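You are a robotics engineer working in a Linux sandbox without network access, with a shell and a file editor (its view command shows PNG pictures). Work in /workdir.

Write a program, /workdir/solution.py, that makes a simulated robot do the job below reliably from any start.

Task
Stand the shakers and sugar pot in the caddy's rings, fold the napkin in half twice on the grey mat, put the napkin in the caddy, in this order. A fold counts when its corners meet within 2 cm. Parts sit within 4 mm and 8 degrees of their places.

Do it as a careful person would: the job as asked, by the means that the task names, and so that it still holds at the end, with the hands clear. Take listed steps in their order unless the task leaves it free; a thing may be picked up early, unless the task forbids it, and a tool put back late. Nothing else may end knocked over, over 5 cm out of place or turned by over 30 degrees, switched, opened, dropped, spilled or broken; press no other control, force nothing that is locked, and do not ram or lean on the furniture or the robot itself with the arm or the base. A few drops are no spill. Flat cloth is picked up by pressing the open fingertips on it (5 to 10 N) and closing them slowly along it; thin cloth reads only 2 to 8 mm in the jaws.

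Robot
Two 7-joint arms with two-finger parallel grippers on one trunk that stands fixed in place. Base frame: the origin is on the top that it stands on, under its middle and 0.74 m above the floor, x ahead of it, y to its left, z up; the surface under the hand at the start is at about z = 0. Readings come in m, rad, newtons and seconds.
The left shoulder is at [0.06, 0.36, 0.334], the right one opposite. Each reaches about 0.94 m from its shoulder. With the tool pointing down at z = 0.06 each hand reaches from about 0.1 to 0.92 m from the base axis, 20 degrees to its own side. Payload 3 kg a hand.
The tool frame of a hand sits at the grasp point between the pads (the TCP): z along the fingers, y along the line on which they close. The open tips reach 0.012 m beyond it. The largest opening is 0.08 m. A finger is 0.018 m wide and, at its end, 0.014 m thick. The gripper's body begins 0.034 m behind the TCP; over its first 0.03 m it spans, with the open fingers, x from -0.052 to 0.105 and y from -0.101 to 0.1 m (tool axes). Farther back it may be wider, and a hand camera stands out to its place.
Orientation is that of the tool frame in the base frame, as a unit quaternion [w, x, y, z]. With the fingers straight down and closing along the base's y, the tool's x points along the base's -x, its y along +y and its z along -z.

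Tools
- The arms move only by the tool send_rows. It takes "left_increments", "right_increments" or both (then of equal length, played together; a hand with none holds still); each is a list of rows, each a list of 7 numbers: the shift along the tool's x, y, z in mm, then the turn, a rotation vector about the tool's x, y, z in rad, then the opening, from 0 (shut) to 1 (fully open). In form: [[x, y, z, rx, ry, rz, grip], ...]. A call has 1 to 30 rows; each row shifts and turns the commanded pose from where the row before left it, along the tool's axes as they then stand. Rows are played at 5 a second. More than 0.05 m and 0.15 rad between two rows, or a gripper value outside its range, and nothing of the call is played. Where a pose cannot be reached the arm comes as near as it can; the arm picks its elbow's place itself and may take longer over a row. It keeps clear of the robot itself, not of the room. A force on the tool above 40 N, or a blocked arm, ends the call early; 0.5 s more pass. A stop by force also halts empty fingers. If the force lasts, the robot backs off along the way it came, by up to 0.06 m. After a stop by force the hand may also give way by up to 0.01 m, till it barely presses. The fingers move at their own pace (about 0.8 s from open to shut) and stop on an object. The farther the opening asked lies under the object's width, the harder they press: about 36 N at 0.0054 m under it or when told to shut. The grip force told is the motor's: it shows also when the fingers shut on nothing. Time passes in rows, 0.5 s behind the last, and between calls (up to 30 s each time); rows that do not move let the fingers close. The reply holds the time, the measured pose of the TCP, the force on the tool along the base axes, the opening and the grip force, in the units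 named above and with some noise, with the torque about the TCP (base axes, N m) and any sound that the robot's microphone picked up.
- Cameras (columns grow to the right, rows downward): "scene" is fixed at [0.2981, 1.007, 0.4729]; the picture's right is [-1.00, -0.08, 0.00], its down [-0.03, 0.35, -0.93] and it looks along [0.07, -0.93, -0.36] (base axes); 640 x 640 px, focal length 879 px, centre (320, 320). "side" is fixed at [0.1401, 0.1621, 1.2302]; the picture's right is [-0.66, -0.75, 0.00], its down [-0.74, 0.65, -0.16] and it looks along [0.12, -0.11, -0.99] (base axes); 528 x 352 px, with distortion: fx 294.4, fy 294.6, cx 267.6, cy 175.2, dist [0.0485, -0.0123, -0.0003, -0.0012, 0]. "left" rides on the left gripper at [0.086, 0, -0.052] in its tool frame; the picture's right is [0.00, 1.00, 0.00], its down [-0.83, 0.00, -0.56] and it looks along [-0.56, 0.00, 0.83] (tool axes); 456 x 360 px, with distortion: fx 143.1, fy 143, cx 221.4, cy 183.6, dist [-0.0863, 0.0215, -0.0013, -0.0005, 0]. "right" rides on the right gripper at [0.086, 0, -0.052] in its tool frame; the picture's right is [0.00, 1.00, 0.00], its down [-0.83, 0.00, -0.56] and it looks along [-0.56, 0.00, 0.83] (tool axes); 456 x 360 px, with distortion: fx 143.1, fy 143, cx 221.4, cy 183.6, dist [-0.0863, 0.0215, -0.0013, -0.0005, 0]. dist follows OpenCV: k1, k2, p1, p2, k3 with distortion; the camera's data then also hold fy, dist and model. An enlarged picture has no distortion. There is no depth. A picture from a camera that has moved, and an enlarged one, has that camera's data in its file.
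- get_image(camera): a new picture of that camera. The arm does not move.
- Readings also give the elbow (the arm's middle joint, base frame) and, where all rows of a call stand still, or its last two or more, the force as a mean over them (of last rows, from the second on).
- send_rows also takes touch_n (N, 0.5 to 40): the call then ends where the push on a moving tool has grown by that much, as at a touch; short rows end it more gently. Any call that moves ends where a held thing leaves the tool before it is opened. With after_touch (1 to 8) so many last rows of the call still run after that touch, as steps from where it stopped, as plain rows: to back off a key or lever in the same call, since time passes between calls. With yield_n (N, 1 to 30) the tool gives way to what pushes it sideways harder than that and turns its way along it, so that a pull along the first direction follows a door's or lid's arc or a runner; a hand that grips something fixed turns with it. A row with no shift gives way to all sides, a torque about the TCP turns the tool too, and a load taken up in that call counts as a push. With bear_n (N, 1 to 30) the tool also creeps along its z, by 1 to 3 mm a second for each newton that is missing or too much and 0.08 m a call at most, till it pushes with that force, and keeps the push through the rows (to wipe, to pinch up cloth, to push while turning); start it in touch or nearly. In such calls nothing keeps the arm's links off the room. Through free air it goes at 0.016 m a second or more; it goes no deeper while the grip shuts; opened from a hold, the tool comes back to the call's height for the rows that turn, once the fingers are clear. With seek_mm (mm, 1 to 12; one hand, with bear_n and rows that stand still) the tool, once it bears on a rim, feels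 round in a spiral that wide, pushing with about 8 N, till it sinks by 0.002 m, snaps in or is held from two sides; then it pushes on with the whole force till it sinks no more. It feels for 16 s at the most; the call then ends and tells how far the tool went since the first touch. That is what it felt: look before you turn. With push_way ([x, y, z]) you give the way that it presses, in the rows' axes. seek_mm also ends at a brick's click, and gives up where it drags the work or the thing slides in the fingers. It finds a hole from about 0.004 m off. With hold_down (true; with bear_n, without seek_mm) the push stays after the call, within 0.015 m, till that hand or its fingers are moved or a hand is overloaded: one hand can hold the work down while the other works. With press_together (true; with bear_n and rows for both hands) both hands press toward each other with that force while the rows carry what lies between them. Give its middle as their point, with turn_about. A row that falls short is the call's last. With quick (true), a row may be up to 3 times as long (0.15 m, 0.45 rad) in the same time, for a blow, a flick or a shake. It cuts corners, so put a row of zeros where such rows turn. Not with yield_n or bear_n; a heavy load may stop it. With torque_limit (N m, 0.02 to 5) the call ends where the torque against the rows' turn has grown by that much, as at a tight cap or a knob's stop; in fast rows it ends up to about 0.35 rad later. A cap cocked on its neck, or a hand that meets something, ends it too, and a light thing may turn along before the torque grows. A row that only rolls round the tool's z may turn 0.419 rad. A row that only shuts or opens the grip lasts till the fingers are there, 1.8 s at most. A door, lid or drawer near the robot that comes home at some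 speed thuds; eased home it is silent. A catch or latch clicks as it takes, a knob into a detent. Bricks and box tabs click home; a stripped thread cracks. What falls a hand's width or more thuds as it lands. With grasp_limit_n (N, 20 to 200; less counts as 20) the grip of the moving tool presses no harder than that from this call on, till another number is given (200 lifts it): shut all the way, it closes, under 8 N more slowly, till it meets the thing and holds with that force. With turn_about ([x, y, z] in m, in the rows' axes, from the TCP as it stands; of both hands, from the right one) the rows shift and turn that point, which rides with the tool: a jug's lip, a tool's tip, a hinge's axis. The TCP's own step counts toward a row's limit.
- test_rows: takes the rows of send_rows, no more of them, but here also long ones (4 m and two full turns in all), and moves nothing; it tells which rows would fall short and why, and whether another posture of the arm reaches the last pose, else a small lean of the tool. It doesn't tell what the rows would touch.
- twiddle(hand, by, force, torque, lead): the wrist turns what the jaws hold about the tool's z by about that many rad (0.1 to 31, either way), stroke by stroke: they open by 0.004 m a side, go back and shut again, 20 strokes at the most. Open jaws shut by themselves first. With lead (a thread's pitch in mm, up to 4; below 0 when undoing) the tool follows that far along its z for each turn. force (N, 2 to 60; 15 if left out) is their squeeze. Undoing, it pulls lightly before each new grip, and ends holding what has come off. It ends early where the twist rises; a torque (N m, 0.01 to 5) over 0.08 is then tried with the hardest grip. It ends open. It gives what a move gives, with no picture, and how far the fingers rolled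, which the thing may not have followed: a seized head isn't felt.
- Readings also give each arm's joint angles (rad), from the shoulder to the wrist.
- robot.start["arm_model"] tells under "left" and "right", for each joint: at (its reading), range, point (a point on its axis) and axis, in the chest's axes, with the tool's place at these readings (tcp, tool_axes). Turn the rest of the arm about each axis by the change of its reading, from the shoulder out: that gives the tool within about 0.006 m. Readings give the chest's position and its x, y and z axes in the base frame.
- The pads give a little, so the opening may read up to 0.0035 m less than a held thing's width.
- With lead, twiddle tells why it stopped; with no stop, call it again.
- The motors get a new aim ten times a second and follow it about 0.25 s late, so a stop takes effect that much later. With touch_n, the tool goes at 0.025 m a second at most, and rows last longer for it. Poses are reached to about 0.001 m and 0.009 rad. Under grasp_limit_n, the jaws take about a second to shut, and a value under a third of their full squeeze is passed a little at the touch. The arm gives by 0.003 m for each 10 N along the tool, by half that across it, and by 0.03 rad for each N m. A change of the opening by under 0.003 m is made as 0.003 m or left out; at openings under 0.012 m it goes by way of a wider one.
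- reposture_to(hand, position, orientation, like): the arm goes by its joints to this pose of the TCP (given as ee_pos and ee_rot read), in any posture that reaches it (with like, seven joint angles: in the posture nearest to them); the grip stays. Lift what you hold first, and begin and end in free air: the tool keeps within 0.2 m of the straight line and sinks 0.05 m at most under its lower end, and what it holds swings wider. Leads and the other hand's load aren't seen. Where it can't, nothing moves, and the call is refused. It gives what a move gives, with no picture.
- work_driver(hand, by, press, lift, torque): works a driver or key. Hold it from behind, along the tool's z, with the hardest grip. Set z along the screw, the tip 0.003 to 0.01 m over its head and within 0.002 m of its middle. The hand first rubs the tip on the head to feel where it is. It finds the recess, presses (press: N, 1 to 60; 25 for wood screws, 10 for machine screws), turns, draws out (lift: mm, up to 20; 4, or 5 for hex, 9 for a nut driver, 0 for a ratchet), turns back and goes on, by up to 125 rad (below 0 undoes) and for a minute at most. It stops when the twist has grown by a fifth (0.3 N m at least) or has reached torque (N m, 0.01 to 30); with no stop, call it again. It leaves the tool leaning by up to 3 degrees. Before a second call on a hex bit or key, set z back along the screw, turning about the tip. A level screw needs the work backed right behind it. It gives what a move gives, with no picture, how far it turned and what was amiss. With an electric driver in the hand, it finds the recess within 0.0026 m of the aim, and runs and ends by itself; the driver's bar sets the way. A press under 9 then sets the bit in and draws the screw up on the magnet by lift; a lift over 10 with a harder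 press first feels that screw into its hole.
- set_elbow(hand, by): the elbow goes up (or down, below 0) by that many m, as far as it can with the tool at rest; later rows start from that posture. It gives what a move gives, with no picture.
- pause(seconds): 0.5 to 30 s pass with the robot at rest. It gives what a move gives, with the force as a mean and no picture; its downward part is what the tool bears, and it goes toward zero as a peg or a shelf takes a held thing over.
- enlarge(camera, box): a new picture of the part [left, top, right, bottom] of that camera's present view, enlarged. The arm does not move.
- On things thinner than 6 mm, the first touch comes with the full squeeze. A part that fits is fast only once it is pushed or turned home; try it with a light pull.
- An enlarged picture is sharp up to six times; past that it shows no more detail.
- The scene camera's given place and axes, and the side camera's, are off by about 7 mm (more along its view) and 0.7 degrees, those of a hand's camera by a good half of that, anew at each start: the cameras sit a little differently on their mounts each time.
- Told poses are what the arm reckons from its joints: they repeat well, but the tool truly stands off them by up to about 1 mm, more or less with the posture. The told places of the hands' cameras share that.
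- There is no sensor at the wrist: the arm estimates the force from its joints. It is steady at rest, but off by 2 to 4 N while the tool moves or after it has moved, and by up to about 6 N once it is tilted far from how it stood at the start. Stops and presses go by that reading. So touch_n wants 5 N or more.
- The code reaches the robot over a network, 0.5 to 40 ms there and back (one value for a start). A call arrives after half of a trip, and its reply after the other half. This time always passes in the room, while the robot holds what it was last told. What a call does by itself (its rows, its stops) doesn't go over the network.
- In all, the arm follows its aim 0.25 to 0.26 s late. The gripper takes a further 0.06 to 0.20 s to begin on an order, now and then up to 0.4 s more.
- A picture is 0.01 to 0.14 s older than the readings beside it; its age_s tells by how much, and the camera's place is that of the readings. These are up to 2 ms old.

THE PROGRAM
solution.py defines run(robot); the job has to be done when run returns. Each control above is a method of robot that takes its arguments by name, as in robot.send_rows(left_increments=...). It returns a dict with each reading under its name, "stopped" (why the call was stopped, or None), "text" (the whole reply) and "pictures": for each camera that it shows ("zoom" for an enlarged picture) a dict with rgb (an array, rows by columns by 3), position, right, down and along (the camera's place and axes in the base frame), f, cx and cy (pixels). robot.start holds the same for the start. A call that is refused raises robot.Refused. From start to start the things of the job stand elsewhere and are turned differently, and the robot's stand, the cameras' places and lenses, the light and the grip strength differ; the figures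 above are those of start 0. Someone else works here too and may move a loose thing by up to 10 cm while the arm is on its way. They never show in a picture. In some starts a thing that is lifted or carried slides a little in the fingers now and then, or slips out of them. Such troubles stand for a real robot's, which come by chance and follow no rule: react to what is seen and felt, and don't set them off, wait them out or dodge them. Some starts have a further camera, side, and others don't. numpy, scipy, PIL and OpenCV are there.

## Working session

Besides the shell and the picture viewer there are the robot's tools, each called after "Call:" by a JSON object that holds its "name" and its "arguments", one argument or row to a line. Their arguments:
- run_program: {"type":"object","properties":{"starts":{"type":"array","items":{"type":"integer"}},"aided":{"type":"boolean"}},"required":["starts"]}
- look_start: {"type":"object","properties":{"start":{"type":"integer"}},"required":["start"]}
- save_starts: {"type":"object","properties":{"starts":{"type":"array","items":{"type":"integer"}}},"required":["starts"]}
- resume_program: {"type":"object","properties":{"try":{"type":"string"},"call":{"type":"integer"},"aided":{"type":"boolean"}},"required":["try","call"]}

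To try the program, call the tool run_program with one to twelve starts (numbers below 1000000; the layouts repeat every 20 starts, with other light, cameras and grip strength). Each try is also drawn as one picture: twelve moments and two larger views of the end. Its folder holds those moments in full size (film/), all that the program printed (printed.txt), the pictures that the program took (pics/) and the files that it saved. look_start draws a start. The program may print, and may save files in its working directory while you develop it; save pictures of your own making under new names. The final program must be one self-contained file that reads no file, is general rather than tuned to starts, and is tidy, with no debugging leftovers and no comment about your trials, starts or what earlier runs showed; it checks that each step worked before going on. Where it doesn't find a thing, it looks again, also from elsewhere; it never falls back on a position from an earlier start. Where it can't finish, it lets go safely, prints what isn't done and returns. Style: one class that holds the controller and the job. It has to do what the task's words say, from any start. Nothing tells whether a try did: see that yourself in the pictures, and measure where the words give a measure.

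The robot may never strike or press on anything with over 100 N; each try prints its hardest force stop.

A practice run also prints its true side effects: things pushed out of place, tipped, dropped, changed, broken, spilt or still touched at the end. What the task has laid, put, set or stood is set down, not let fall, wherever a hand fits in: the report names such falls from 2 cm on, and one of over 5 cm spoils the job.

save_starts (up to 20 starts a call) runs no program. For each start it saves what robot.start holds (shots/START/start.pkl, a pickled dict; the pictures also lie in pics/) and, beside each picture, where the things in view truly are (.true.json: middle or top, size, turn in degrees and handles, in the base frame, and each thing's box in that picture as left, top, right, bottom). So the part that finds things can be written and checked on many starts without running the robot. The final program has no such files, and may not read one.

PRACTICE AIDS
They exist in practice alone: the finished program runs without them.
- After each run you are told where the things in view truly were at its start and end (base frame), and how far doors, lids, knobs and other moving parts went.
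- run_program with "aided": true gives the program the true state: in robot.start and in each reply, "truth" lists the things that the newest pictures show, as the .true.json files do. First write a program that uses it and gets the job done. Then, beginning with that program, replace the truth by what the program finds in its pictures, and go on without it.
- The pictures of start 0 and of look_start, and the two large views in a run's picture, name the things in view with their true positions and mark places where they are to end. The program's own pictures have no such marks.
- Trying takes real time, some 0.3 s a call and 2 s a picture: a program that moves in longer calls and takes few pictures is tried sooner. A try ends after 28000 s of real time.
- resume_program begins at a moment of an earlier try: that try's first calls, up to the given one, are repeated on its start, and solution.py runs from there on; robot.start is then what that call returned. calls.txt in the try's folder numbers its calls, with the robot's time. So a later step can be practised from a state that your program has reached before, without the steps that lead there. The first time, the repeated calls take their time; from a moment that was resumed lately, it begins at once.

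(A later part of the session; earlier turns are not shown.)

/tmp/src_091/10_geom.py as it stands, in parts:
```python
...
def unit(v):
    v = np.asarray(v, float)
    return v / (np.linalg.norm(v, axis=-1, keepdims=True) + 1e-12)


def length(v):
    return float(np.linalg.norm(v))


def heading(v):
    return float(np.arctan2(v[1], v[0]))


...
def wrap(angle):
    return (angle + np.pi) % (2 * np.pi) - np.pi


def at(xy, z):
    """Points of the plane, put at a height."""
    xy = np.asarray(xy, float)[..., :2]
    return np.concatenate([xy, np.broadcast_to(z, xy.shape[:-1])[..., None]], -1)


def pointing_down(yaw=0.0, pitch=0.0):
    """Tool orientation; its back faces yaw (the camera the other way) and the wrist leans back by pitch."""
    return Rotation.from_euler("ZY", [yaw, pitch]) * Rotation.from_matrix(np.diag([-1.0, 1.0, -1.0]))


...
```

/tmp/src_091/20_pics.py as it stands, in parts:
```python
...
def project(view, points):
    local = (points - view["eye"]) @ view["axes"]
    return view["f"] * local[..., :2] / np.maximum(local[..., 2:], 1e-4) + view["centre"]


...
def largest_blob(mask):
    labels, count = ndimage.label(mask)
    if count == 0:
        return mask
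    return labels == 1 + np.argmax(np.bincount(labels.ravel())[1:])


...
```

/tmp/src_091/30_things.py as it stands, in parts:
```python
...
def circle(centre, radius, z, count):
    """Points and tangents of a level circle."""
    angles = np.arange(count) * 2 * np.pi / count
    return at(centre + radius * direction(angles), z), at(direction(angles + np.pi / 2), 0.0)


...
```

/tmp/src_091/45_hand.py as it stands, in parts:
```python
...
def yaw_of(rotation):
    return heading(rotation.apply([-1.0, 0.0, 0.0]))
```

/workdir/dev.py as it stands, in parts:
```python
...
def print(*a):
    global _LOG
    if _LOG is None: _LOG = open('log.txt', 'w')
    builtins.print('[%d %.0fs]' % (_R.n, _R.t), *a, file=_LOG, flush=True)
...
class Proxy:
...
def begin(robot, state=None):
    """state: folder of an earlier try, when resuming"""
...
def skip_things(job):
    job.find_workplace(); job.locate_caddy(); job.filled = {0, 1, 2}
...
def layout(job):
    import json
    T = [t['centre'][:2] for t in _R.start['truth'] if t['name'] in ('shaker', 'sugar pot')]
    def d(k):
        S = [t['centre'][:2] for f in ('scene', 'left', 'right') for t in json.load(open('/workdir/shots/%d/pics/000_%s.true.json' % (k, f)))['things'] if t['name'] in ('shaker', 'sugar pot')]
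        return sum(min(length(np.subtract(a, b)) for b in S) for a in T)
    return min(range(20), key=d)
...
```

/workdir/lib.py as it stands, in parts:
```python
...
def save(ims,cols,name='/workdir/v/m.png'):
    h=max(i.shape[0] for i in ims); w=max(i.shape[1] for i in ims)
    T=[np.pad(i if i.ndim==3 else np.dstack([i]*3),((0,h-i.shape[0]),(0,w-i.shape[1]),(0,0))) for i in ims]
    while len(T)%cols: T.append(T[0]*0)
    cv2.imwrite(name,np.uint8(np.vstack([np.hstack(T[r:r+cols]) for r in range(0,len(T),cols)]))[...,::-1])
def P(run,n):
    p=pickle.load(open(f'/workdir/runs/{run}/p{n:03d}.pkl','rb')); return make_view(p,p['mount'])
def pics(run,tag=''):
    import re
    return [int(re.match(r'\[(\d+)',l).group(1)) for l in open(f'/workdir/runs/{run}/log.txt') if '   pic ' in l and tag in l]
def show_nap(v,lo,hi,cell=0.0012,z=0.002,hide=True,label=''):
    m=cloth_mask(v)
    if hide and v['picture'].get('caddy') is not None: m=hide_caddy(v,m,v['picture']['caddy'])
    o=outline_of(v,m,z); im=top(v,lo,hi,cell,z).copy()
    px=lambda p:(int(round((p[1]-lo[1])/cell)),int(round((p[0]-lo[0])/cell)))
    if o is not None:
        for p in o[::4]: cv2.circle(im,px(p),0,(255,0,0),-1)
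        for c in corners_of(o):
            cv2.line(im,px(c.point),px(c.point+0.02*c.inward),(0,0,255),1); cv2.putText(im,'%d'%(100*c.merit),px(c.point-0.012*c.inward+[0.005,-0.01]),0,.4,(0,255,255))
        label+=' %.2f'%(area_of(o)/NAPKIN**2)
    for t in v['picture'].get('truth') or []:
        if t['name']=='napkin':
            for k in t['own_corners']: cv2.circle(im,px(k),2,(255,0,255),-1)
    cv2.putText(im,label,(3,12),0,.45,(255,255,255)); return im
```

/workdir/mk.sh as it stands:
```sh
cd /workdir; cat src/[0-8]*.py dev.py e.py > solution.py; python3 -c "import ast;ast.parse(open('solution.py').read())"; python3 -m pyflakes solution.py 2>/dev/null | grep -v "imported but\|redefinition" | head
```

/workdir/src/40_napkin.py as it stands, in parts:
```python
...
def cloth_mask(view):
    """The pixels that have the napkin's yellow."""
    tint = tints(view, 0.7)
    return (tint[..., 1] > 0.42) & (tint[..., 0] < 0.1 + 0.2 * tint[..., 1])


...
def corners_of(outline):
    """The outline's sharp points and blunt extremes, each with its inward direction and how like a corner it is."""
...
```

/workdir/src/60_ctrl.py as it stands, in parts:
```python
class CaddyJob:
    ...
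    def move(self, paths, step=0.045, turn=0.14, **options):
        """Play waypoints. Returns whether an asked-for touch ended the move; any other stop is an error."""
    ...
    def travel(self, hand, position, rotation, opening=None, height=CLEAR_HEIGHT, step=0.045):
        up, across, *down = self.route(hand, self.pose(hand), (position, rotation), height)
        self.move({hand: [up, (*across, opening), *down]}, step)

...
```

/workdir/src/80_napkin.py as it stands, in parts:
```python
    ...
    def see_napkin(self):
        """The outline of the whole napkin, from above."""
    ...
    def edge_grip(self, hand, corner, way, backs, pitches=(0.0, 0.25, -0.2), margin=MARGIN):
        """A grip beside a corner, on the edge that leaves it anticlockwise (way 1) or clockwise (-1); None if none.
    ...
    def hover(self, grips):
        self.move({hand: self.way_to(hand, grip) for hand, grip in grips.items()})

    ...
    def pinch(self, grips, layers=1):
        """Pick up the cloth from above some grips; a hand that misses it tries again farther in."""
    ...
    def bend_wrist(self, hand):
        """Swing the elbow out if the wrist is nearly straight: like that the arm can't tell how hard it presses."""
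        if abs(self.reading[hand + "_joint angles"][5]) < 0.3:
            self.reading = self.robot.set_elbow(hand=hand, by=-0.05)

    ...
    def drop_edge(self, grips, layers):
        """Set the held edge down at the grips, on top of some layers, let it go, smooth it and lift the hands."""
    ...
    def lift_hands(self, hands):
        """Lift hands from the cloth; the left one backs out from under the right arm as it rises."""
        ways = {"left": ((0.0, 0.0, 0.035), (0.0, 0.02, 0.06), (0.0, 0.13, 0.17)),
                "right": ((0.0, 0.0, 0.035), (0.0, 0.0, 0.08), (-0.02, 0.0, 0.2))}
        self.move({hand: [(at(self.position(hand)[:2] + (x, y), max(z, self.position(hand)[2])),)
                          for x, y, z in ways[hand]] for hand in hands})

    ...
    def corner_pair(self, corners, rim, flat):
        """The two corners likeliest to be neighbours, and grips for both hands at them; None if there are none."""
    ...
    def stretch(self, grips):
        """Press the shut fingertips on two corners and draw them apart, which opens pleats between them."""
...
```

```bash
cd /workdir; cat > sv.py <<'E'
from lib import *
import re
# sv.py cols size first runs...: every 'K seen' picture from the first-th on, a row per run
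cols,size,first=map(int,sys.argv[1:4]); ims=[]
for run in sorted(sum([glob.glob('/workdir/runs/'+a) for a in sys.argv[4:]],[]),key=lambda d:(d[:17],int(d.split('start')[1]))):
    run=run.split('/')[-1]; L=open(f'/workdir/runs/{run}/log.txt').read().split('\n'); row=[]
    for i in [i for i,l in enumerate(L) if 'K seen' in l][first:first+cols]:
        n=[int(re.match(r'\[(\d+)',l).group(1)) for l in L[:i] if '   pic ' in l][-1]
        v=P(run,n); im=np.uint8(v['rgb']).copy(); ys,xs=np.nonzero(largest_blob(cloth_mask(v)))
        for t in v['picture'].get('truth') or []:
            if t['name']=='napkin':
                for j,p in enumerate(project(v,np.array(t['own_corners']))): cv2.circle(im,tuple(np.int32(np.clip(p,-999,9999))),max(2,im.shape[0]//150),[(255,0,255),(255,0,0),(0,0,255),(0,160,0)][j],-1)
        im=im[max(0,ys.min()-12):ys.max()+12,max(0,xs.min()-12):xs.max()+12]
        s=size/max(im.shape[:2]); im=cv2.resize(im,None,fx=s,fy=s,interpolation=cv2.INTER_AREA)
        cv2.putText(im,run[9:]+':%d'%n,(3,12),0,.45,(255,255,255)); row.append(im)
    ims+=row+[np.zeros((9,9,3),np.uint8)]*((cols-len(row))%(cols//2 if len(sys.argv)>99 else cols))
save(ims,cols*(2 if cols<7 else 1))
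E
python3 sv.py 5 190 1 '092_*'
```

```text
(no output)
```

View /workdir/v/m.png

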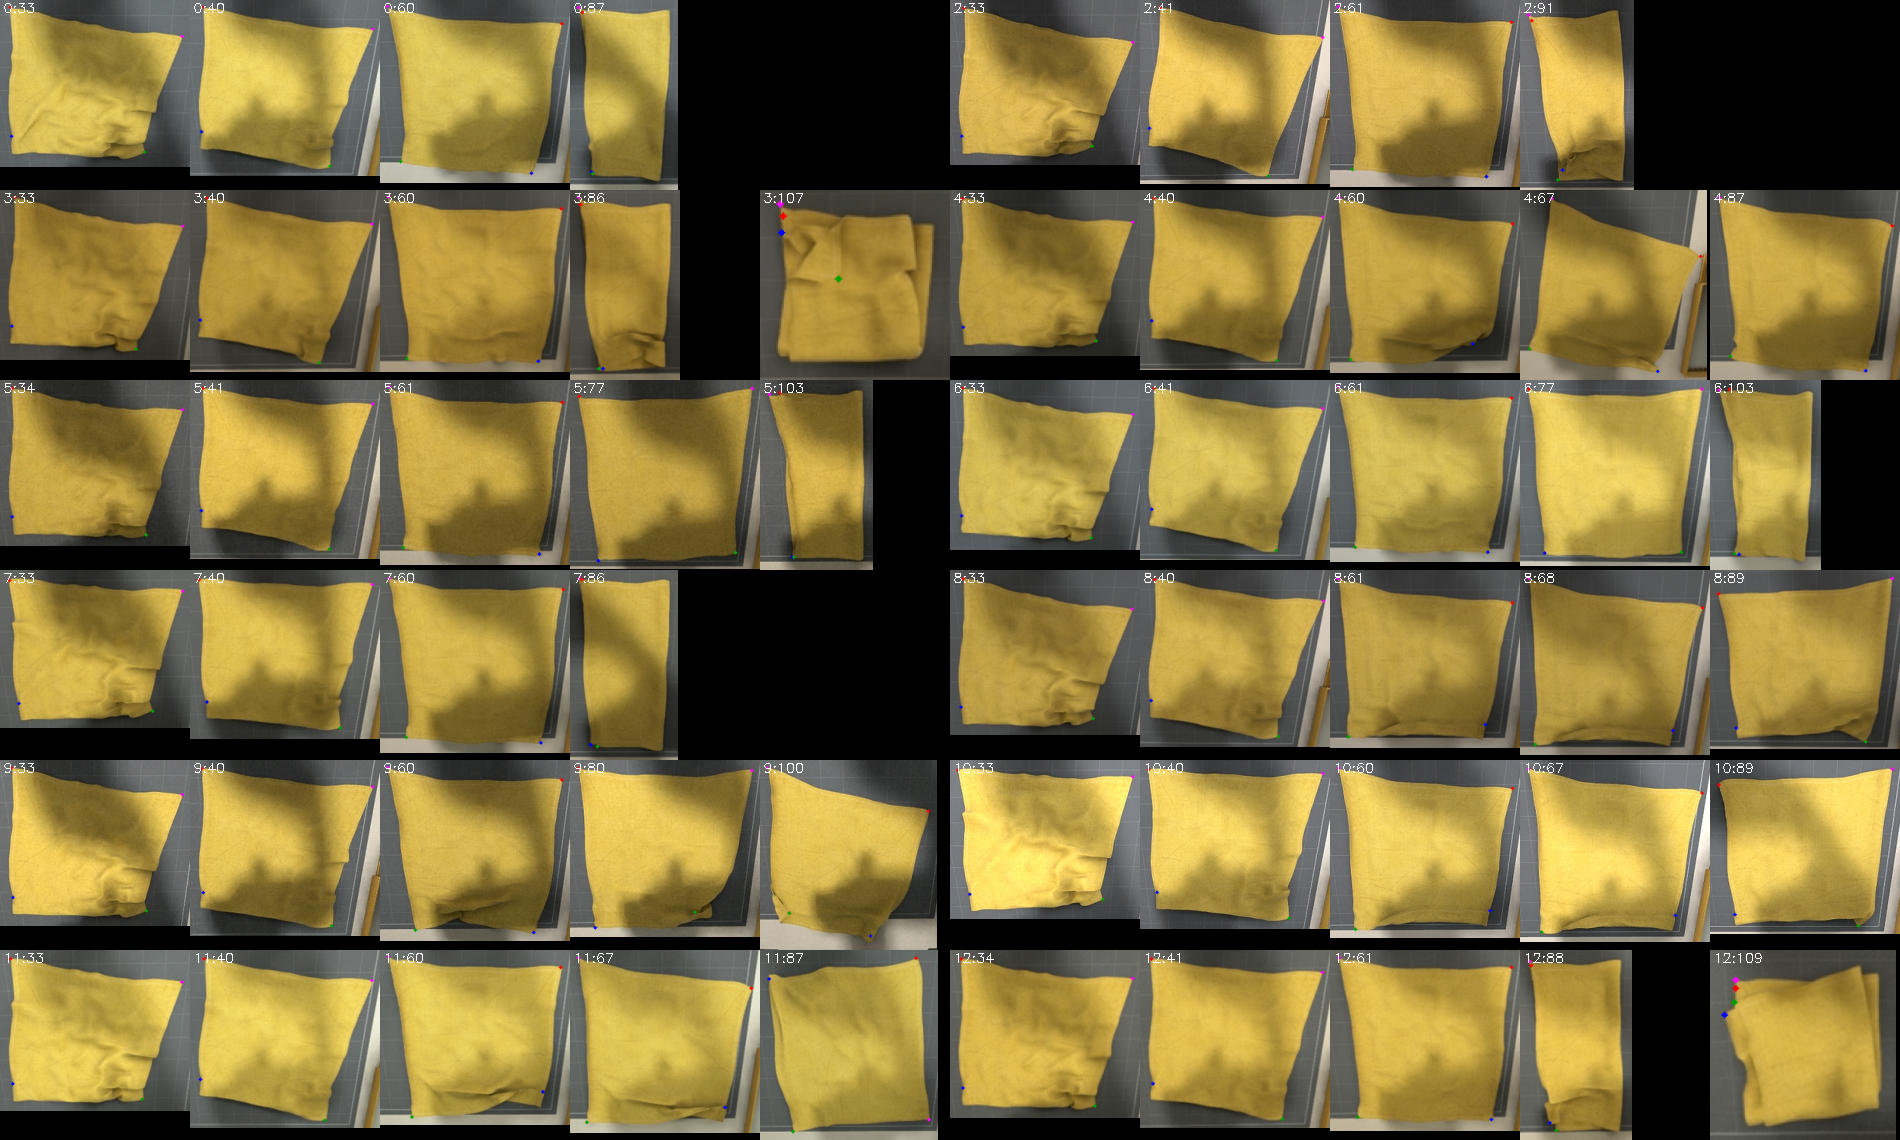

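```bash
cd /workdir; cat > s3.py <<'E'
import sys,glob,re,ast,numpy as np
f=lambda v:'(%s)'%' '.join('%3d'%x for x in np.round(v))
for d in sorted(sum([glob.glob(f'/workdir/runs/{a}*') for a in sys.argv[1:]],[]),key=lambda d:(d[:17],int(d.split('start')[1]))):
    L=open(d+'/log.txt').read().split('\n'); E=[]
    for l in L:
        m=re.search(r'K (\w+) (\[\[.*\]\]) open (\S+) top (\S+)',l)
        if m: E.append((m.group(1),np.array(ast.literal_eval(m.group(2))),float(m.group(4))))
        for t in ('at','aim','lay'):
            if '] w %s '%t in l: E.append((t,np.array([float(x) for x in re.findall(r'-?\d+\.\d*(?:e-\d+)?',l.split('w '+t)[1])])))
    tags=[e[0] for e in E]
    if 'seen1' not in tags: continue
    i=tags.index('seen1'); last=lambda t:[e for e in E[:i] if e[0]==t][-1]
    K=last('mid')[1]; lo=np.argsort(K[:,2]); A,D=sorted(lo[:2],key=lambda k:K[k,0]); B,C=sorted(lo[2:],key=lambda k:K[k,0])
    aim=last('aim')[1].reshape(2,2); at=last('at')[1].reshape(2,2); K0=last('aimed')[1]; F=E[i][1]; Fr=last('free')[1]
    print(d[14:17],'%2s'%d[23:],'ids',B,C,'top %d'%(last('held')[2]*1000),'B,C-aim',f(K0[B]-[*aim[0],0]),f(K0[C]-[*aim[1],0]),'lay',f(last('lay')[1]*1000),'free',f(Fr[B]-[*at[0],0]),f(Fr[C]-[*at[1],0]),'end',f(F[B]-[*at[0],0]),f(F[C]-[*at[1],0]))
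E
python3 s3.py 090 091 092
```

```text
090  0 ids 1 2 top 38 B,C-aim (  2  -1   1) (  1  -1   1) lay ( -1  -1) free ( 10  37   3) ( -6  46  29) end ( 13  -2  16) (  1 -26   3)
090  2 ids 1 2 top 29 B,C-aim (  0   0   1) (  3   0   1) lay ( -1  -2) free ( 14  14  16) (-13  12  46) end ( 14   7  15) (-14  60  12)
090  3 ids 1 2 top 25 B,C-aim ( -2   0   1) ( -3   1   1) lay (  4 -11) free ( -1  29  15) (  0  44   4) end ( -3  16  16) (  1   0  14)
090  4 ids 1 2 top 26 B,C-aim (  0   1   2) (  0  -2   2) lay (  1  -8) free (  0  21  16) ( -6  50   5) end ( -1  11  11) ( -3 -23  12)
090  5 ids 1 2 top 26 B,C-aim (  2   1   1) (  0   1   1) lay (  2  -3) free (  2  21  17) ( -3 -12  20) end (  0   9  16) ( -3 -18  14)
090  6 ids 1 2 top 25 B,C-aim (  0  -2   1) (  1   1   1) lay (  3  -5) free ( -2  33  18) (  1  -4  23) end ( -5  16  14) (  1 -21  13)
090  7 ids 1 2 top 36 B,C-aim (  0   2   1) (  1   1   1) lay (  1   1) free (  6   9  19) (-27  13  50) end (  4   6  15) ( -4 -25   1)
090  8 ids 1 2 top 29 B,C-aim ( -1   2   1) (  2  -1   1) lay (  0  -6) free (  3  20  17) (-10 -32  22) end (  1  13  12) (-10 -38  14)
090  9 ids 1 2 top 26 B,C-aim (  2   1   1) (  0   0   1) lay (  4  -1) free (  0  23  15) (  2  18  15) end (  0  10  15) (  4   1  16)
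090 11 ids 1 2 top 25 B,C-aim (  1   0   1) ( -5  -1   2) lay (  5  -4) free (  0  27  17) ( -7  -6  21) end ( -2  15  15) ( -7 -17  12)
090 12 ids 1 2 top 32 B,C-aim (  0   2   1) (  2  -3   1) lay (  0  -8) free (  2  17  16) ( -3 -24  10) end (  2  10  11) ( -2 -23   5)
091  2 ids 1 2 top 44 B,C-aim (  1  -2   1) (  2   0   3) lay (  1   1) free ( 12   5  13) (-19   6   4) end ( 10   3  10) (-20   7   3)
091  4 ids 1 2 top 26 B,C-aim (  1   1   1) (  1   3   1) lay (  0  -5) free (  5   9  13) ( -1  53   4) end (  1  10   7) (  0 -15   9)
091  5 ids 1 2 top 28 B,C-aim (  0   0   1) (  0   2   1) lay (  0   2) free (  2  24  18) (  5  48   6) end ( -1  13  12) ( -3 -14  13)
091  6 ids 1 2 top 26 B,C-aim (  0   1   1) ( -1  -2   2) lay (  0 -10) free (  2  11  16) (-11  57   3) end ( -1  11  10) ( -7 -24  12)
091  7 ids 1 2 top 26 B,C-aim (  0   2   1) (  2   2   1) lay (  3 -10) free (  1  25  16) (  0  53   5) end ( -1  14  13) (  2 -16  13)
091  8 ids 1 0 top 27 B,C-aim ( -3   1   1) (  4   6   1) lay (  0   0) free (  0   8  16) ( -1  24  30) end ( -3   7  11) ( -4 -19  13)
091  9 ids 1 2 top 28 B,C-aim (  2   2   1) ( -3   3   1) lay (  0  -9) free (  1  16  17) ( -5  53   9) end ( -2   4  14) ( -7 -14  18)
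091 10 ids 1 2 top 25 B,C-aim ( -1   2   1) (  1   0   1) lay (  1 -15) free (  3  13  16) ( -3  47   5) end ( -1   9  10) ( -1 -28  10)
091 11 ids 1 2 top 25 B,C-aim (  0   0   1) ( -5   0   4) lay (  1  -8) free ( -1  28  18) (-10  50   5) end ( -2  17  16) ( -6 -23   9)
092  0 ids 1 2 top 34 B,C-aim (  1   0   3) ( -1   6   1) lay ( -1  -8) free (  8  10   9) ( -8  -3  18) end (  4   9   5) ( -3  -7  14)
092  2 ids 1 2 top 27 B,C-aim (  1  -2   1) (  0  12   1) lay (  5  -2) free ( 12  11  16) (-39  11   6) end ( 12   5  13) (-25  19   2)
092  3 ids 1 2 top 33 B,C-aim ( -3   0   1) ( -2   1   3) lay (  0  -4) free (  5  15  15) ( -3  12  13) end (  6   8  13) (  4   5   6)
092  5 ids 0 3 top 26 B,C-aim ( -2   1   1) (  2  -2   1) lay ( -1  -1) free (  1  -3  24) ( -7  40  26) end (  2 -19  10) ( -3   9   9)
092  6 ids 0 3 top 26 B,C-aim ( -1   0   1) (  0   0   1) lay ( -1  -1) free (  0   1  26) (-13  60   5) end (  0 -19   9) ( -6  -7  14)
092  7 ids 1 2 top 37 B,C-aim (  0   2   1) (  0   8   3) lay (  2 -11) free (  1  18  18) ( -3 -20  13) end (  1   9  13) ( -1 -15  10)
092 11 ids 2 3 top 26 B,C-aim (  7  -1   1) (  1  -1   1) lay (  1  -7) free (  3  15  14) ( -2  51   7) end (  8  -6   8) ( -1   1   6)
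092 12 ids 1 2 top 30 B,C-aim (  0   2   1) (  0  18   3) lay (  4 -12) free (  4  19  17) (-34  65   2) end (  4   6  14) (-25  -4  33)
```

```bash
cd /workdir; cp e.py /tmp/e092.py
cat > e.py <<'E'
RED, BLUE, GREEN, MID = (.19, .03), (.382, .028), (.353, .205), (.27, .025)
V = [(RED, "pinch", [(.3, -.06), (.45, -.25), (.56, -.42)], .05), (RED, "tip", [(.3, -.06), (.45, -.25), (.56, -.42)], 0),
     (BLUE, "tip", [(.37, -.03), (.52, -.41)], 0), (GREEN, "pinch", [(.33, 0.0), (.52, -.42)], .07), (GREEN, "pinch", [(.33, 0.0), (.52, -.42)], .14),
     (RED, "pinch", [(.27, -.08), (.42, -.3), (.44, -.45)], .05), (RED, "tip", [(.27, -.08), (.42, -.3), (.44, -.45)], 0),
     (MID, "tip", [(.29, -.05), (.43, -.25), (.44, -.39)], 0), (MID, "tips", [(.29, -.05), (.43, -.25), (.44, -.39)], 0),
     ((.335, .05), "tip", [(.3, .02), (.33, -.08), (.52, -.39)], 0), (RED, "tip", [(.2, -.02), (.33, -.12), (.56, -.3), (.57, -.41)], 0),
     (RED, "pinch", [(.3, -.06), (.45, -.25), (.56, -.42)], .15)]
@guarded
def run(robot):
    global FAR_MARGIN, ROUGH
    job = begin(robot); k = [0, 2, 3, 4, 5, 6, 7, 8, 9, 10, 11, 12].index(layout(job)); ROUGH = .02; FAR_MARGIN = .04
    skip_things(job); self = job
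    place, how, path, z = V[k]; place = np.array(place); path = np.array(path)
    corners = corners_of(job.see_napkin()); c = min(corners, key=lambda c: length(c.point - place))
    if how == "pinch":
        grip = next(g for g in (self.edge_grip("right", c, way, (1, -1)) for way in (1, -1)) if g)
        self.hover({"right": grip}); grip = self.pinch({"right": grip})["right"]
        end = path[-1]; onward = unit(path[-1] - path[-2])
        yaw = yaw_of(grip.rotation) + wrap(2 * (heading(onward) - heading(grip.inward))) / 2
        self.move({"right": [(at(grip.place + 0.03 * unit(path[0] - grip.place), 0.06),)] + [(at(p, z),) for p in path[:-1]] + [(at(end - 0.03 * onward, 0.05), pointing_down(yaw))]}, 0.03)
        self.drop_edge({"right": grip._replace(place=end, inward=onward, rotation=pointing_down(yaw))}, 1)
    else:
        p = c.point + .02 * c.inward if length(c.point - place) < .015 else place
        w = .05 if how == "tips" else 0.0; rot = pointing_down(np.pi / 2 if how == "tips" else 0.0, -0.0)
        self.travel("right", at(p, .06), rot, w); self.bend_wrist("right")
        self.move({"right": [(at(p, .03),)] * 2}); self.move({"right": [(at(p, z),) for z in (.02, .016, .014, .0125, .0125)]})
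        print("w press", self.reading["right_ft_force"])
        self.move({"right": [(at(q, .0125),) for q in path]}, 0.02); print("w press", self.reading["right_ft_force"]); self.lift_hands(["right"])
    self.napkin = np.array([.43, -.25])
    o = self.see_napkin(); corners = corners_of(o); pair = self.corner_pair(corners, len(o), False)
    if pair: self.stretch(pair[1])
    self.see_napkin()
E
sh mk.sh
```

```text
(no output)
```

Call:
{"name": "run_program", "arguments": {
  "starts": [0,2,3,4,5,6,7,8,9,10,11,12],
  "aided": true
}}

```text
start 0: the program ran to its end; ended at 78 s after 40 calls; force stops 0; side effects: none; picture: runs/093_start0/film.png
truly, at the start (base frame, m): shaker middle [0.137, 0.21, 0.037], turned 102.0 degrees; shaker middle [0.464, 0.287, 0.037], turned 108.0 degrees; sugar pot middle [0.249, 0.316, 0.037], turned 91.0 degrees; napkin middle [0.276, 0.108, 0.014], its own corners [[0.219, 0.187, 0.001], [0.19, 0.031, 0.001], [0.351, 0.022, 0.001], [0.353, 0.205, 0.001]], 30% lying open; grey mat top [0.4, -0.285, 0.0], turned 90.0 degrees; caddy top [0.575, 0.125, 0.005], turned 90.0 degrees; caddy middle [0.544, 0.125, 0.013], turned 90.0 degrees
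truly, at the end (base frame, m): shaker middle [0.137, 0.21, 0.037], turned 102.0 degrees; shaker middle [0.464, 0.287, 0.037], turned 108.0 degrees; sugar pot middle [0.249, 0.316, 0.037], turned 91.0 degrees; napkin middle [0.484, -0.271, 0.005], its own corners [[0.295, -0.398, 0.003], [0.625, -0.437, 0.001], [0.601, -0.278, 0.001], [0.361, -0.065, 0.001]], 79% lying open; grey mat top [0.4, -0.285, 0.0], turned 90.0 degrees; caddy top [0.575, 0.125, 0.005], turned 90.0 degrees

start 2: the program ran to its end; ended at 62 s after 33 calls; force stops 0; side effects: spring napkin is still touched; picture: runs/093_start2/film.png
truly, at the start (base frame, m): shaker middle [0.093, 0.122, 0.037], turned 121.0 degrees; shaker middle [0.362, 0.236, 0.037], turned 91.0 degrees; sugar pot middle [0.284, 0.255, 0.037], turned 125.0 degrees; napkin middle [0.276, 0.108, 0.014], its own corners [[0.219, 0.187, 0.001], [0.19, 0.031, 0.001], [0.351, 0.022, 0.001], [0.353, 0.205, 0.001]], 30% lying open; grey mat top [0.4, -0.285, 0.0], turned 90.0 degrees; caddy top [0.575, 0.125, 0.005], turned 90.0 degrees; caddy middle [0.544, 0.125, 0.013], turned 90.0 degrees
truly, at the end (base frame, m): shaker middle [0.093, 0.122, 0.037], turned 121.0 degrees; shaker middle [0.362, 0.236, 0.037], turned 91.0 degrees; sugar pot middle [0.284, 0.255, 0.037], turned 125.0 degrees; napkin middle [0.515, -0.239, 0.005], its own corners [[0.313, -0.341, 0.005], [0.579, -0.438, 0.001], [0.591, -0.235, 0.001], [0.421, -0.025, 0.0]], 76% lying open; grey mat top [0.4, -0.285, 0.0], turned 90.0 degrees; caddy top [0.575, 0.125, 0.005], turned 90.0 degrees; caddy middle [0.544, 0.125, 0.013], turned 90.0 degrees
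EXC RuntimeError: stopped in row 17 (right hand): the arm was blocked (hand on something outside); the commanded p

start 3: the program ran to its end; ended at 68 s after 36 calls; force stops 0; side effects: none; picture: runs/093_start3/film.png
truly, at the start (base frame, m): shaker middle [0.132, 0.166, 0.037], turned 78.0 degrees; shaker middle [0.346, 0.255, 0.037], turned 122.0 degrees; sugar pot middle [0.369, 0.358, 0.037], turned 122.0 degrees; napkin middle [0.276, 0.108, 0.014], its own corners [[0.219, 0.187, 0.001], [0.19, 0.031, 0.001], [0.351, 0.022, 0.001], [0.353, 0.205, 0.001]], 30% lying open; grey mat top [0.4, -0.285, 0.0], turned 90.0 degrees; caddy top [0.575, 0.125, 0.005], turned 90.0 degrees; caddy middle [0.544, 0.125, 0.013], turned 90.0 degrees
truly, at the end (base frame, m): shaker middle [0.132, 0.166, 0.037], turned 78.0 degrees; shaker middle [0.346, 0.255, 0.037], turned 122.0 degrees; sugar pot middle [0.369, 0.358, 0.037], turned 122.0 degrees; napkin middle [0.403, -0.226, 0.003], its own corners [[0.233, -0.05, 0.003], [0.247, -0.391, 0.001], [0.498, -0.39, 0.001], [0.561, -0.07, 0.001]], 89% lying open; grey mat top [0.4, -0.285, 0.0], turned 90.0 degrees; caddy top [0.575, 0.125, 0.005], turned 90.0 degrees

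start 4: the program ran to its end; ended at 86 s after 43 calls; force stops 0; side effects: none; picture: runs/093_start4/film.png
truly, at the start (base frame, m): shaker middle [0.144, 0.21, 0.037], turned 123.0 degrees; shaker middle [0.272, 0.238, 0.037], turned 83.0 degrees; sugar pot middle [0.324, 0.335, 0.037], turned 128.0 degrees; napkin middle [0.276, 0.108, 0.014], its own corners [[0.219, 0.187, 0.001], [0.19, 0.031, 0.001], [0.351, 0.022, 0.001], [0.353, 0.205, 0.001]], 30% lying open; grey mat top [0.4, -0.285, 0.0], turned 90.0 degrees; caddy top [0.575, 0.125, 0.005], turned 90.0 degrees; caddy middle [0.544, 0.125, 0.013], turned 90.0 degrees
truly, at the end (base frame, m): shaker middle [0.144, 0.21, 0.037], turned 123.0 degrees; shaker middle [0.272, 0.238, 0.037], turned 83.0 degrees; sugar pot middle [0.324, 0.335, 0.037], turned 128.0 degrees; napkin middle [0.471, -0.347, 0.008], its own corners [[0.511, -0.145, 0.001], [0.275, -0.372, 0.001], [0.502, -0.394, 0.001], [0.583, -0.373, 0.001]], 52% lying open; grey mat top [0.4, -0.285, 0.0], turned 90.0 degrees; caddy top [0.575, 0.125, 0.005], turned 90.0 degrees

start 5: the program ran to its end; ended at 70 s after 38 calls; force stops 2, the hardest at 40 N; side effects: spring napkin is still touched; picture: runs/093_start5/film.png
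truly, at the start (base frame, m): shaker middle [0.239, 0.242, 0.037], turned 112.0 degrees; shaker middle [0.349, 0.246, 0.037], turned 105.0 degrees; sugar pot middle [0.331, 0.344, 0.037], turned 70.0 degrees; napkin middle [0.276, 0.108, 0.014], its own corners [[0.219, 0.187, 0.001], [0.19, 0.031, 0.001], [0.351, 0.022, 0.001], [0.353, 0.205, 0.001]], 30% lying open; grey mat top [0.4, -0.285, 0.0], turned 90.0 degrees; caddy top [0.575, 0.125, 0.005], turned 90.0 degrees; caddy middle [0.544, 0.125, 0.013], turned 90.0 degrees
truly, at the end (base frame, m): shaker middle [0.239, 0.242, 0.037], turned 112.0 degrees; shaker middle [0.353, 0.248, 0.037], turned 108.0 degrees; sugar pot middle [0.331, 0.344, 0.037], turned 70.0 degrees; napkin middle [0.422, -0.289, 0.009], its own corners [[0.437, -0.206, 0.005], [0.274, -0.137, 0.0], [0.406, -0.242, 0.001], [0.527, -0.393, 0.011]], 39% lying open; grey mat top [0.4, -0.285, 0.0], turned 90.0 degrees; caddy top [0.575, 0.125, 0.005], turned 90.0 degrees; caddy middle [0.544, 0.125, 0.013], turned 90.0 degrees
EXC RuntimeError: stopped in row 13 (right hand): the force on the tool passed its limit at 40 N (the readings are

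start 6: the program ran to its end; ended at 83 s after 41 calls; force stops 0; side effects: none; picture: runs/093_start6/film.png
truly, at the start (base frame, m): shaker middle [0.125, 0.162, 0.037], turned 93.0 degrees; shaker middle [0.314, 0.233, 0.037], turned 103.0 degrees; sugar pot middle [0.402, 0.348, 0.037], turned 111.0 degrees; napkin middle [0.276, 0.108, 0.014], its own corners [[0.219, 0.187, 0.001], [0.19, 0.031, 0.001], [0.351, 0.022, 0.001], [0.353, 0.205, 0.001]], 30% lying open; grey mat top [0.4, -0.285, 0.0], turned 90.0 degrees; caddy top [0.575, 0.125, 0.005], turned 90.0 degrees; caddy middle [0.544, 0.125, 0.013], turned 90.0 degrees
truly, at the end (base frame, m): shaker middle [0.125, 0.162, 0.037], turned 93.0 degrees; shaker middle [0.314, 0.233, 0.037], turned 103.0 degrees; sugar pot middle [0.402, 0.348, 0.037], turned 111.0 degrees; napkin middle [0.416, -0.298, 0.005], its own corners [[0.199, -0.376, 0.001], [0.429, -0.451, 0.001], [0.547, -0.308, 0.001], [0.348, -0.075, 0.001]], 80% lying open; grey mat top [0.4, -0.285, 0.0], turned 90.0 degrees; caddy top [0.575, 0.125, 0.005], turned 90.0 degrees

start 7: the program ran to its end; ended at 68 s after 35 calls; force stops 0; side effects: none; picture: runs/093_start7/film.png
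truly, at the start (base frame, m): shaker middle [0.125, 0.198, 0.037], turned 65.0 degrees; shaker middle [0.417, 0.291, 0.037], turned 123.0 degrees; sugar pot middle [0.284, 0.267, 0.037], turned 100.0 degrees; napkin middle [0.276, 0.108, 0.014], its own corners [[0.219, 0.187, 0.001], [0.19, 0.031, 0.001], [0.351, 0.022, 0.001], [0.353, 0.205, 0.001]], 30% lying open; grey mat top [0.4, -0.285, 0.0], turned 90.0 degrees; caddy top [0.575, 0.125, 0.005], turned 90.0 degrees; caddy middle [0.544, 0.125, 0.013], turned 90.0 degrees
truly, at the end (base frame, m): shaker middle [0.125, 0.198, 0.037], turned 65.0 degrees; shaker middle [0.417, 0.291, 0.037], turned 123.0 degrees; sugar pot middle [0.284, 0.267, 0.037], turned 100.0 degrees; napkin middle [0.471, -0.28, 0.003], its own corners [[0.237, -0.33, 0.003], [0.48, -0.495, 0.001], [0.604, -0.261, 0.001], [0.427, -0.052, 0.001]], 91% lying open; grey mat top [0.4, -0.285, 0.0], turned 90.0 degrees; caddy top [0.575, 0.125, 0.005], turned 90.0 degrees

start 8: the program ran to its end; ended at 67 s after 35 calls; force stops 0; side effects: none; picture: runs/093_start8/film.png
truly, at the start (base frame, m): shaker middle [0.129, 0.158, 0.037], turned 82.0 degrees; shaker middle [0.294, 0.255, 0.037], turned 126.0 degrees; sugar pot middle [0.411, 0.356, 0.037], turned 107.0 degrees; napkin middle [0.276, 0.108, 0.014], its own corners [[0.219, 0.187, 0.001], [0.19, 0.031, 0.001], [0.351, 0.022, 0.001], [0.353, 0.205, 0.001]], 30% lying open; grey mat top [0.4, -0.285, 0.0], turned 90.0 degrees; caddy top [0.575, 0.125, 0.005], turned 90.0 degrees; caddy middle [0.544, 0.125, 0.013], turned 90.0 degrees
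truly, at the end (base frame, m): shaker middle [0.129, 0.158, 0.037], turned 82.0 degrees; shaker middle [0.294, 0.255, 0.037], turned 126.0 degrees; sugar pot middle [0.411, 0.356, 0.037], turned 107.0 degrees; napkin middle [0.419, -0.259, 0.006], its own corners [[0.203, -0.192, 0.003], [0.359, -0.388, 0.001], [0.481, -0.332, 0.001], [0.499, -0.048, 0.001]], 73% lying open; grey mat top [0.4, -0.285, 0.0], turned 90.0 degrees; caddy top [0.575, 0.125, 0.005], turned 90.0 degrees

start 9: the program ran to its end; ended at 70 s after 35 calls; force stops 0; side effects: none; picture: runs/093_start9/film.png
truly, at the start (base frame, m): shaker middle [0.17, 0.244, 0.037], turned 77.0 degrees; shaker middle [0.234, 0.257, 0.037], turned 87.0 degrees; sugar pot middle [0.266, 0.326, 0.037], turned 115.0 degrees; napkin middle [0.276, 0.108, 0.014], its own corners [[0.219, 0.187, 0.001], [0.19, 0.031, 0.001], [0.351, 0.022, 0.001], [0.353, 0.205, 0.001]], 30% lying open; grey mat top [0.4, -0.285, 0.0], turned 90.0 degrees; caddy top [0.575, 0.125, 0.005], turned 90.0 degrees; caddy middle [0.544, 0.125, 0.013], turned 90.0 degrees
truly, at the end (base frame, m): shaker middle [0.17, 0.244, 0.037], turned 77.0 degrees; shaker middle [0.234, 0.257, 0.037], turned 87.0 degrees; sugar pot middle [0.266, 0.326, 0.037], turned 115.0 degrees; napkin middle [0.418, -0.252, 0.005], its own corners [[0.201, -0.171, 0.003], [0.358, -0.389, 0.001], [0.486, -0.355, 0.001], [0.519, -0.049, 0.001]], 76% lying open; grey mat top [0.4, -0.285, 0.0], turned 90.0 degrees; caddy top [0.575, 0.125, 0.005], turned 90.0 degrees

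start 10: the program ran to its end; ended at 67 s after 36 calls; force stops 0; side effects: none; picture: runs/093_start10/film.png
truly, at the start (base frame, m): shaker middle [0.123, 0.161, 0.037], turned 78.0 degrees; shaker middle [0.363, 0.246, 0.037], turned 99.0 degrees; sugar pot middle [0.377, 0.341, 0.037], turned 104.0 degrees; napkin middle [0.276, 0.108, 0.014], its own corners [[0.219, 0.187, 0.001], [0.19, 0.031, 0.001], [0.351, 0.022, 0.001], [0.353, 0.205, 0.001]], 30% lying open; grey mat top [0.4, -0.285, 0.0], turned 90.0 degrees; caddy top [0.575, 0.125, 0.005], turned 90.0 degrees; caddy middle [0.544, 0.125, 0.013], turned 90.0 degrees
truly, at the end (base frame, m): shaker middle [0.123, 0.161, 0.037], turned 78.0 degrees; shaker middle [0.363, 0.246, 0.037], turned 99.0 degrees; sugar pot middle [0.377, 0.341, 0.037], turned 104.0 degrees; napkin middle [0.42, -0.219, 0.005], its own corners [[0.233, -0.062, 0.001], [0.291, -0.349, 0.001], [0.522, -0.367, 0.001], [0.569, -0.065, 0.001]], 81% lying open; grey mat top [0.4, -0.285, 0.0], turned 90.0 degrees; caddy top [0.575, 0.125, 0.005], turned 90.0 degrees

start 11: the program ran to its end; ended at 75 s after 37 calls; force stops 0; side effects: none; picture: runs/093_start11/film.png
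truly, at the start (base frame, m): shaker middle [0.244, 0.311, 0.037], turned 69.0 degrees; shaker middle [0.311, 0.247, 0.037], turned 105.0 degrees; sugar pot middle [0.321, 0.332, 0.037], turned 118.0 degrees; napkin middle [0.276, 0.108, 0.014], its own corners [[0.219, 0.187, 0.001], [0.19, 0.031, 0.001], [0.351, 0.022, 0.001], [0.353, 0.205, 0.001]], 30% lying open; grey mat top [0.4, -0.285, 0.0], turned 90.0 degrees; caddy top [0.575, 0.125, 0.005], turned 90.0 degrees; caddy middle [0.544, 0.125, 0.013], turned 90.0 degrees
truly, at the end (base frame, m): shaker middle [0.244, 0.311, 0.037], turned 69.0 degrees; shaker middle [0.311, 0.247, 0.037], turned 105.0 degrees; sugar pot middle [0.321, 0.332, 0.037], turned 118.0 degrees; napkin middle [0.508, -0.313, 0.009], its own corners [[0.327, -0.347, 0.001], [0.504, -0.488, 0.001], [0.589, -0.295, 0.001], [0.455, -0.092, 0.001]], 71% lying open; grey mat top [0.4, -0.285, 0.0], turned 90.0 degrees; caddy top [0.575, 0.125, 0.005], turned 90.0 degrees

start 12: the program ran to its end; ended at 71 s after 37 calls; force stops 1, the hardest at 40 N; side effects: spring napkin is still touched; picture: runs/093_start12/film.png
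truly, at the start (base frame, m): shaker middle [0.131, 0.253, 0.037], turned 100.0 degrees; shaker middle [0.294, 0.264, 0.037], turned 99.0 degrees; sugar pot middle [0.385, 0.342, 0.037], turned 108.0 degrees; napkin middle [0.276, 0.108, 0.014], its own corners [[0.219, 0.187, 0.001], [0.19, 0.031, 0.001], [0.351, 0.022, 0.001], [0.353, 0.205, 0.001]], 30% lying open; grey mat top [0.4, -0.285, 0.0], turned 90.0 degrees; caddy top [0.575, 0.125, 0.005], turned 90.0 degrees; caddy middle [0.544, 0.125, 0.013], turned 90.0 degrees
truly, at the end (base frame, m): shaker middle [0.131, 0.253, 0.037], turned 100.0 degrees; shaker middle [0.294, 0.264, 0.037], turned 99.0 degrees; sugar pot middle [0.385, 0.342, 0.037], turned 108.0 degrees; napkin middle [0.469, -0.252, 0.006], its own corners [[0.29, -0.395, 0.003], [0.548, -0.399, 0.001], [0.567, -0.186, 0.001], [0.331, -0.062, 0.0]], 82% lying open; grey mat top [0.4, -0.285, 0.0], turned 90.0 degrees; caddy top [0.575, 0.125, 0.005], turned 90.0 degrees; caddy middle [0.544, 0.125, 0.013], turned 90.0 degrees
EXC RuntimeError: stopped in row 17 (right hand): the force on the tool passed its limit at 40 N (the readings are
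```

```bash
cd /workdir; python3 sv.py 4 235 1 '093_*'; grep -h "w press" runs/093_start{2,3,8,9}/log.txt
```

```text
[24 41s] w press [-0.5, -0.5, 6.3]
[26 48s] w press [-1.9, 1.7, 10.2]
[25 41s] w press [0.9, 0.0, 5.1]
[26 47s] w press [-0.9, 3.7, 7.4]
[24 40s] w press [-0.5, 0.7, 6.9]
[25 45s] w press [-0.5, 3.7, 20.8]
[24 42s] w press [-0.6, -2.6, 6.4]
[25 47s] w press [-1.2, 2.4, 11.5]
```

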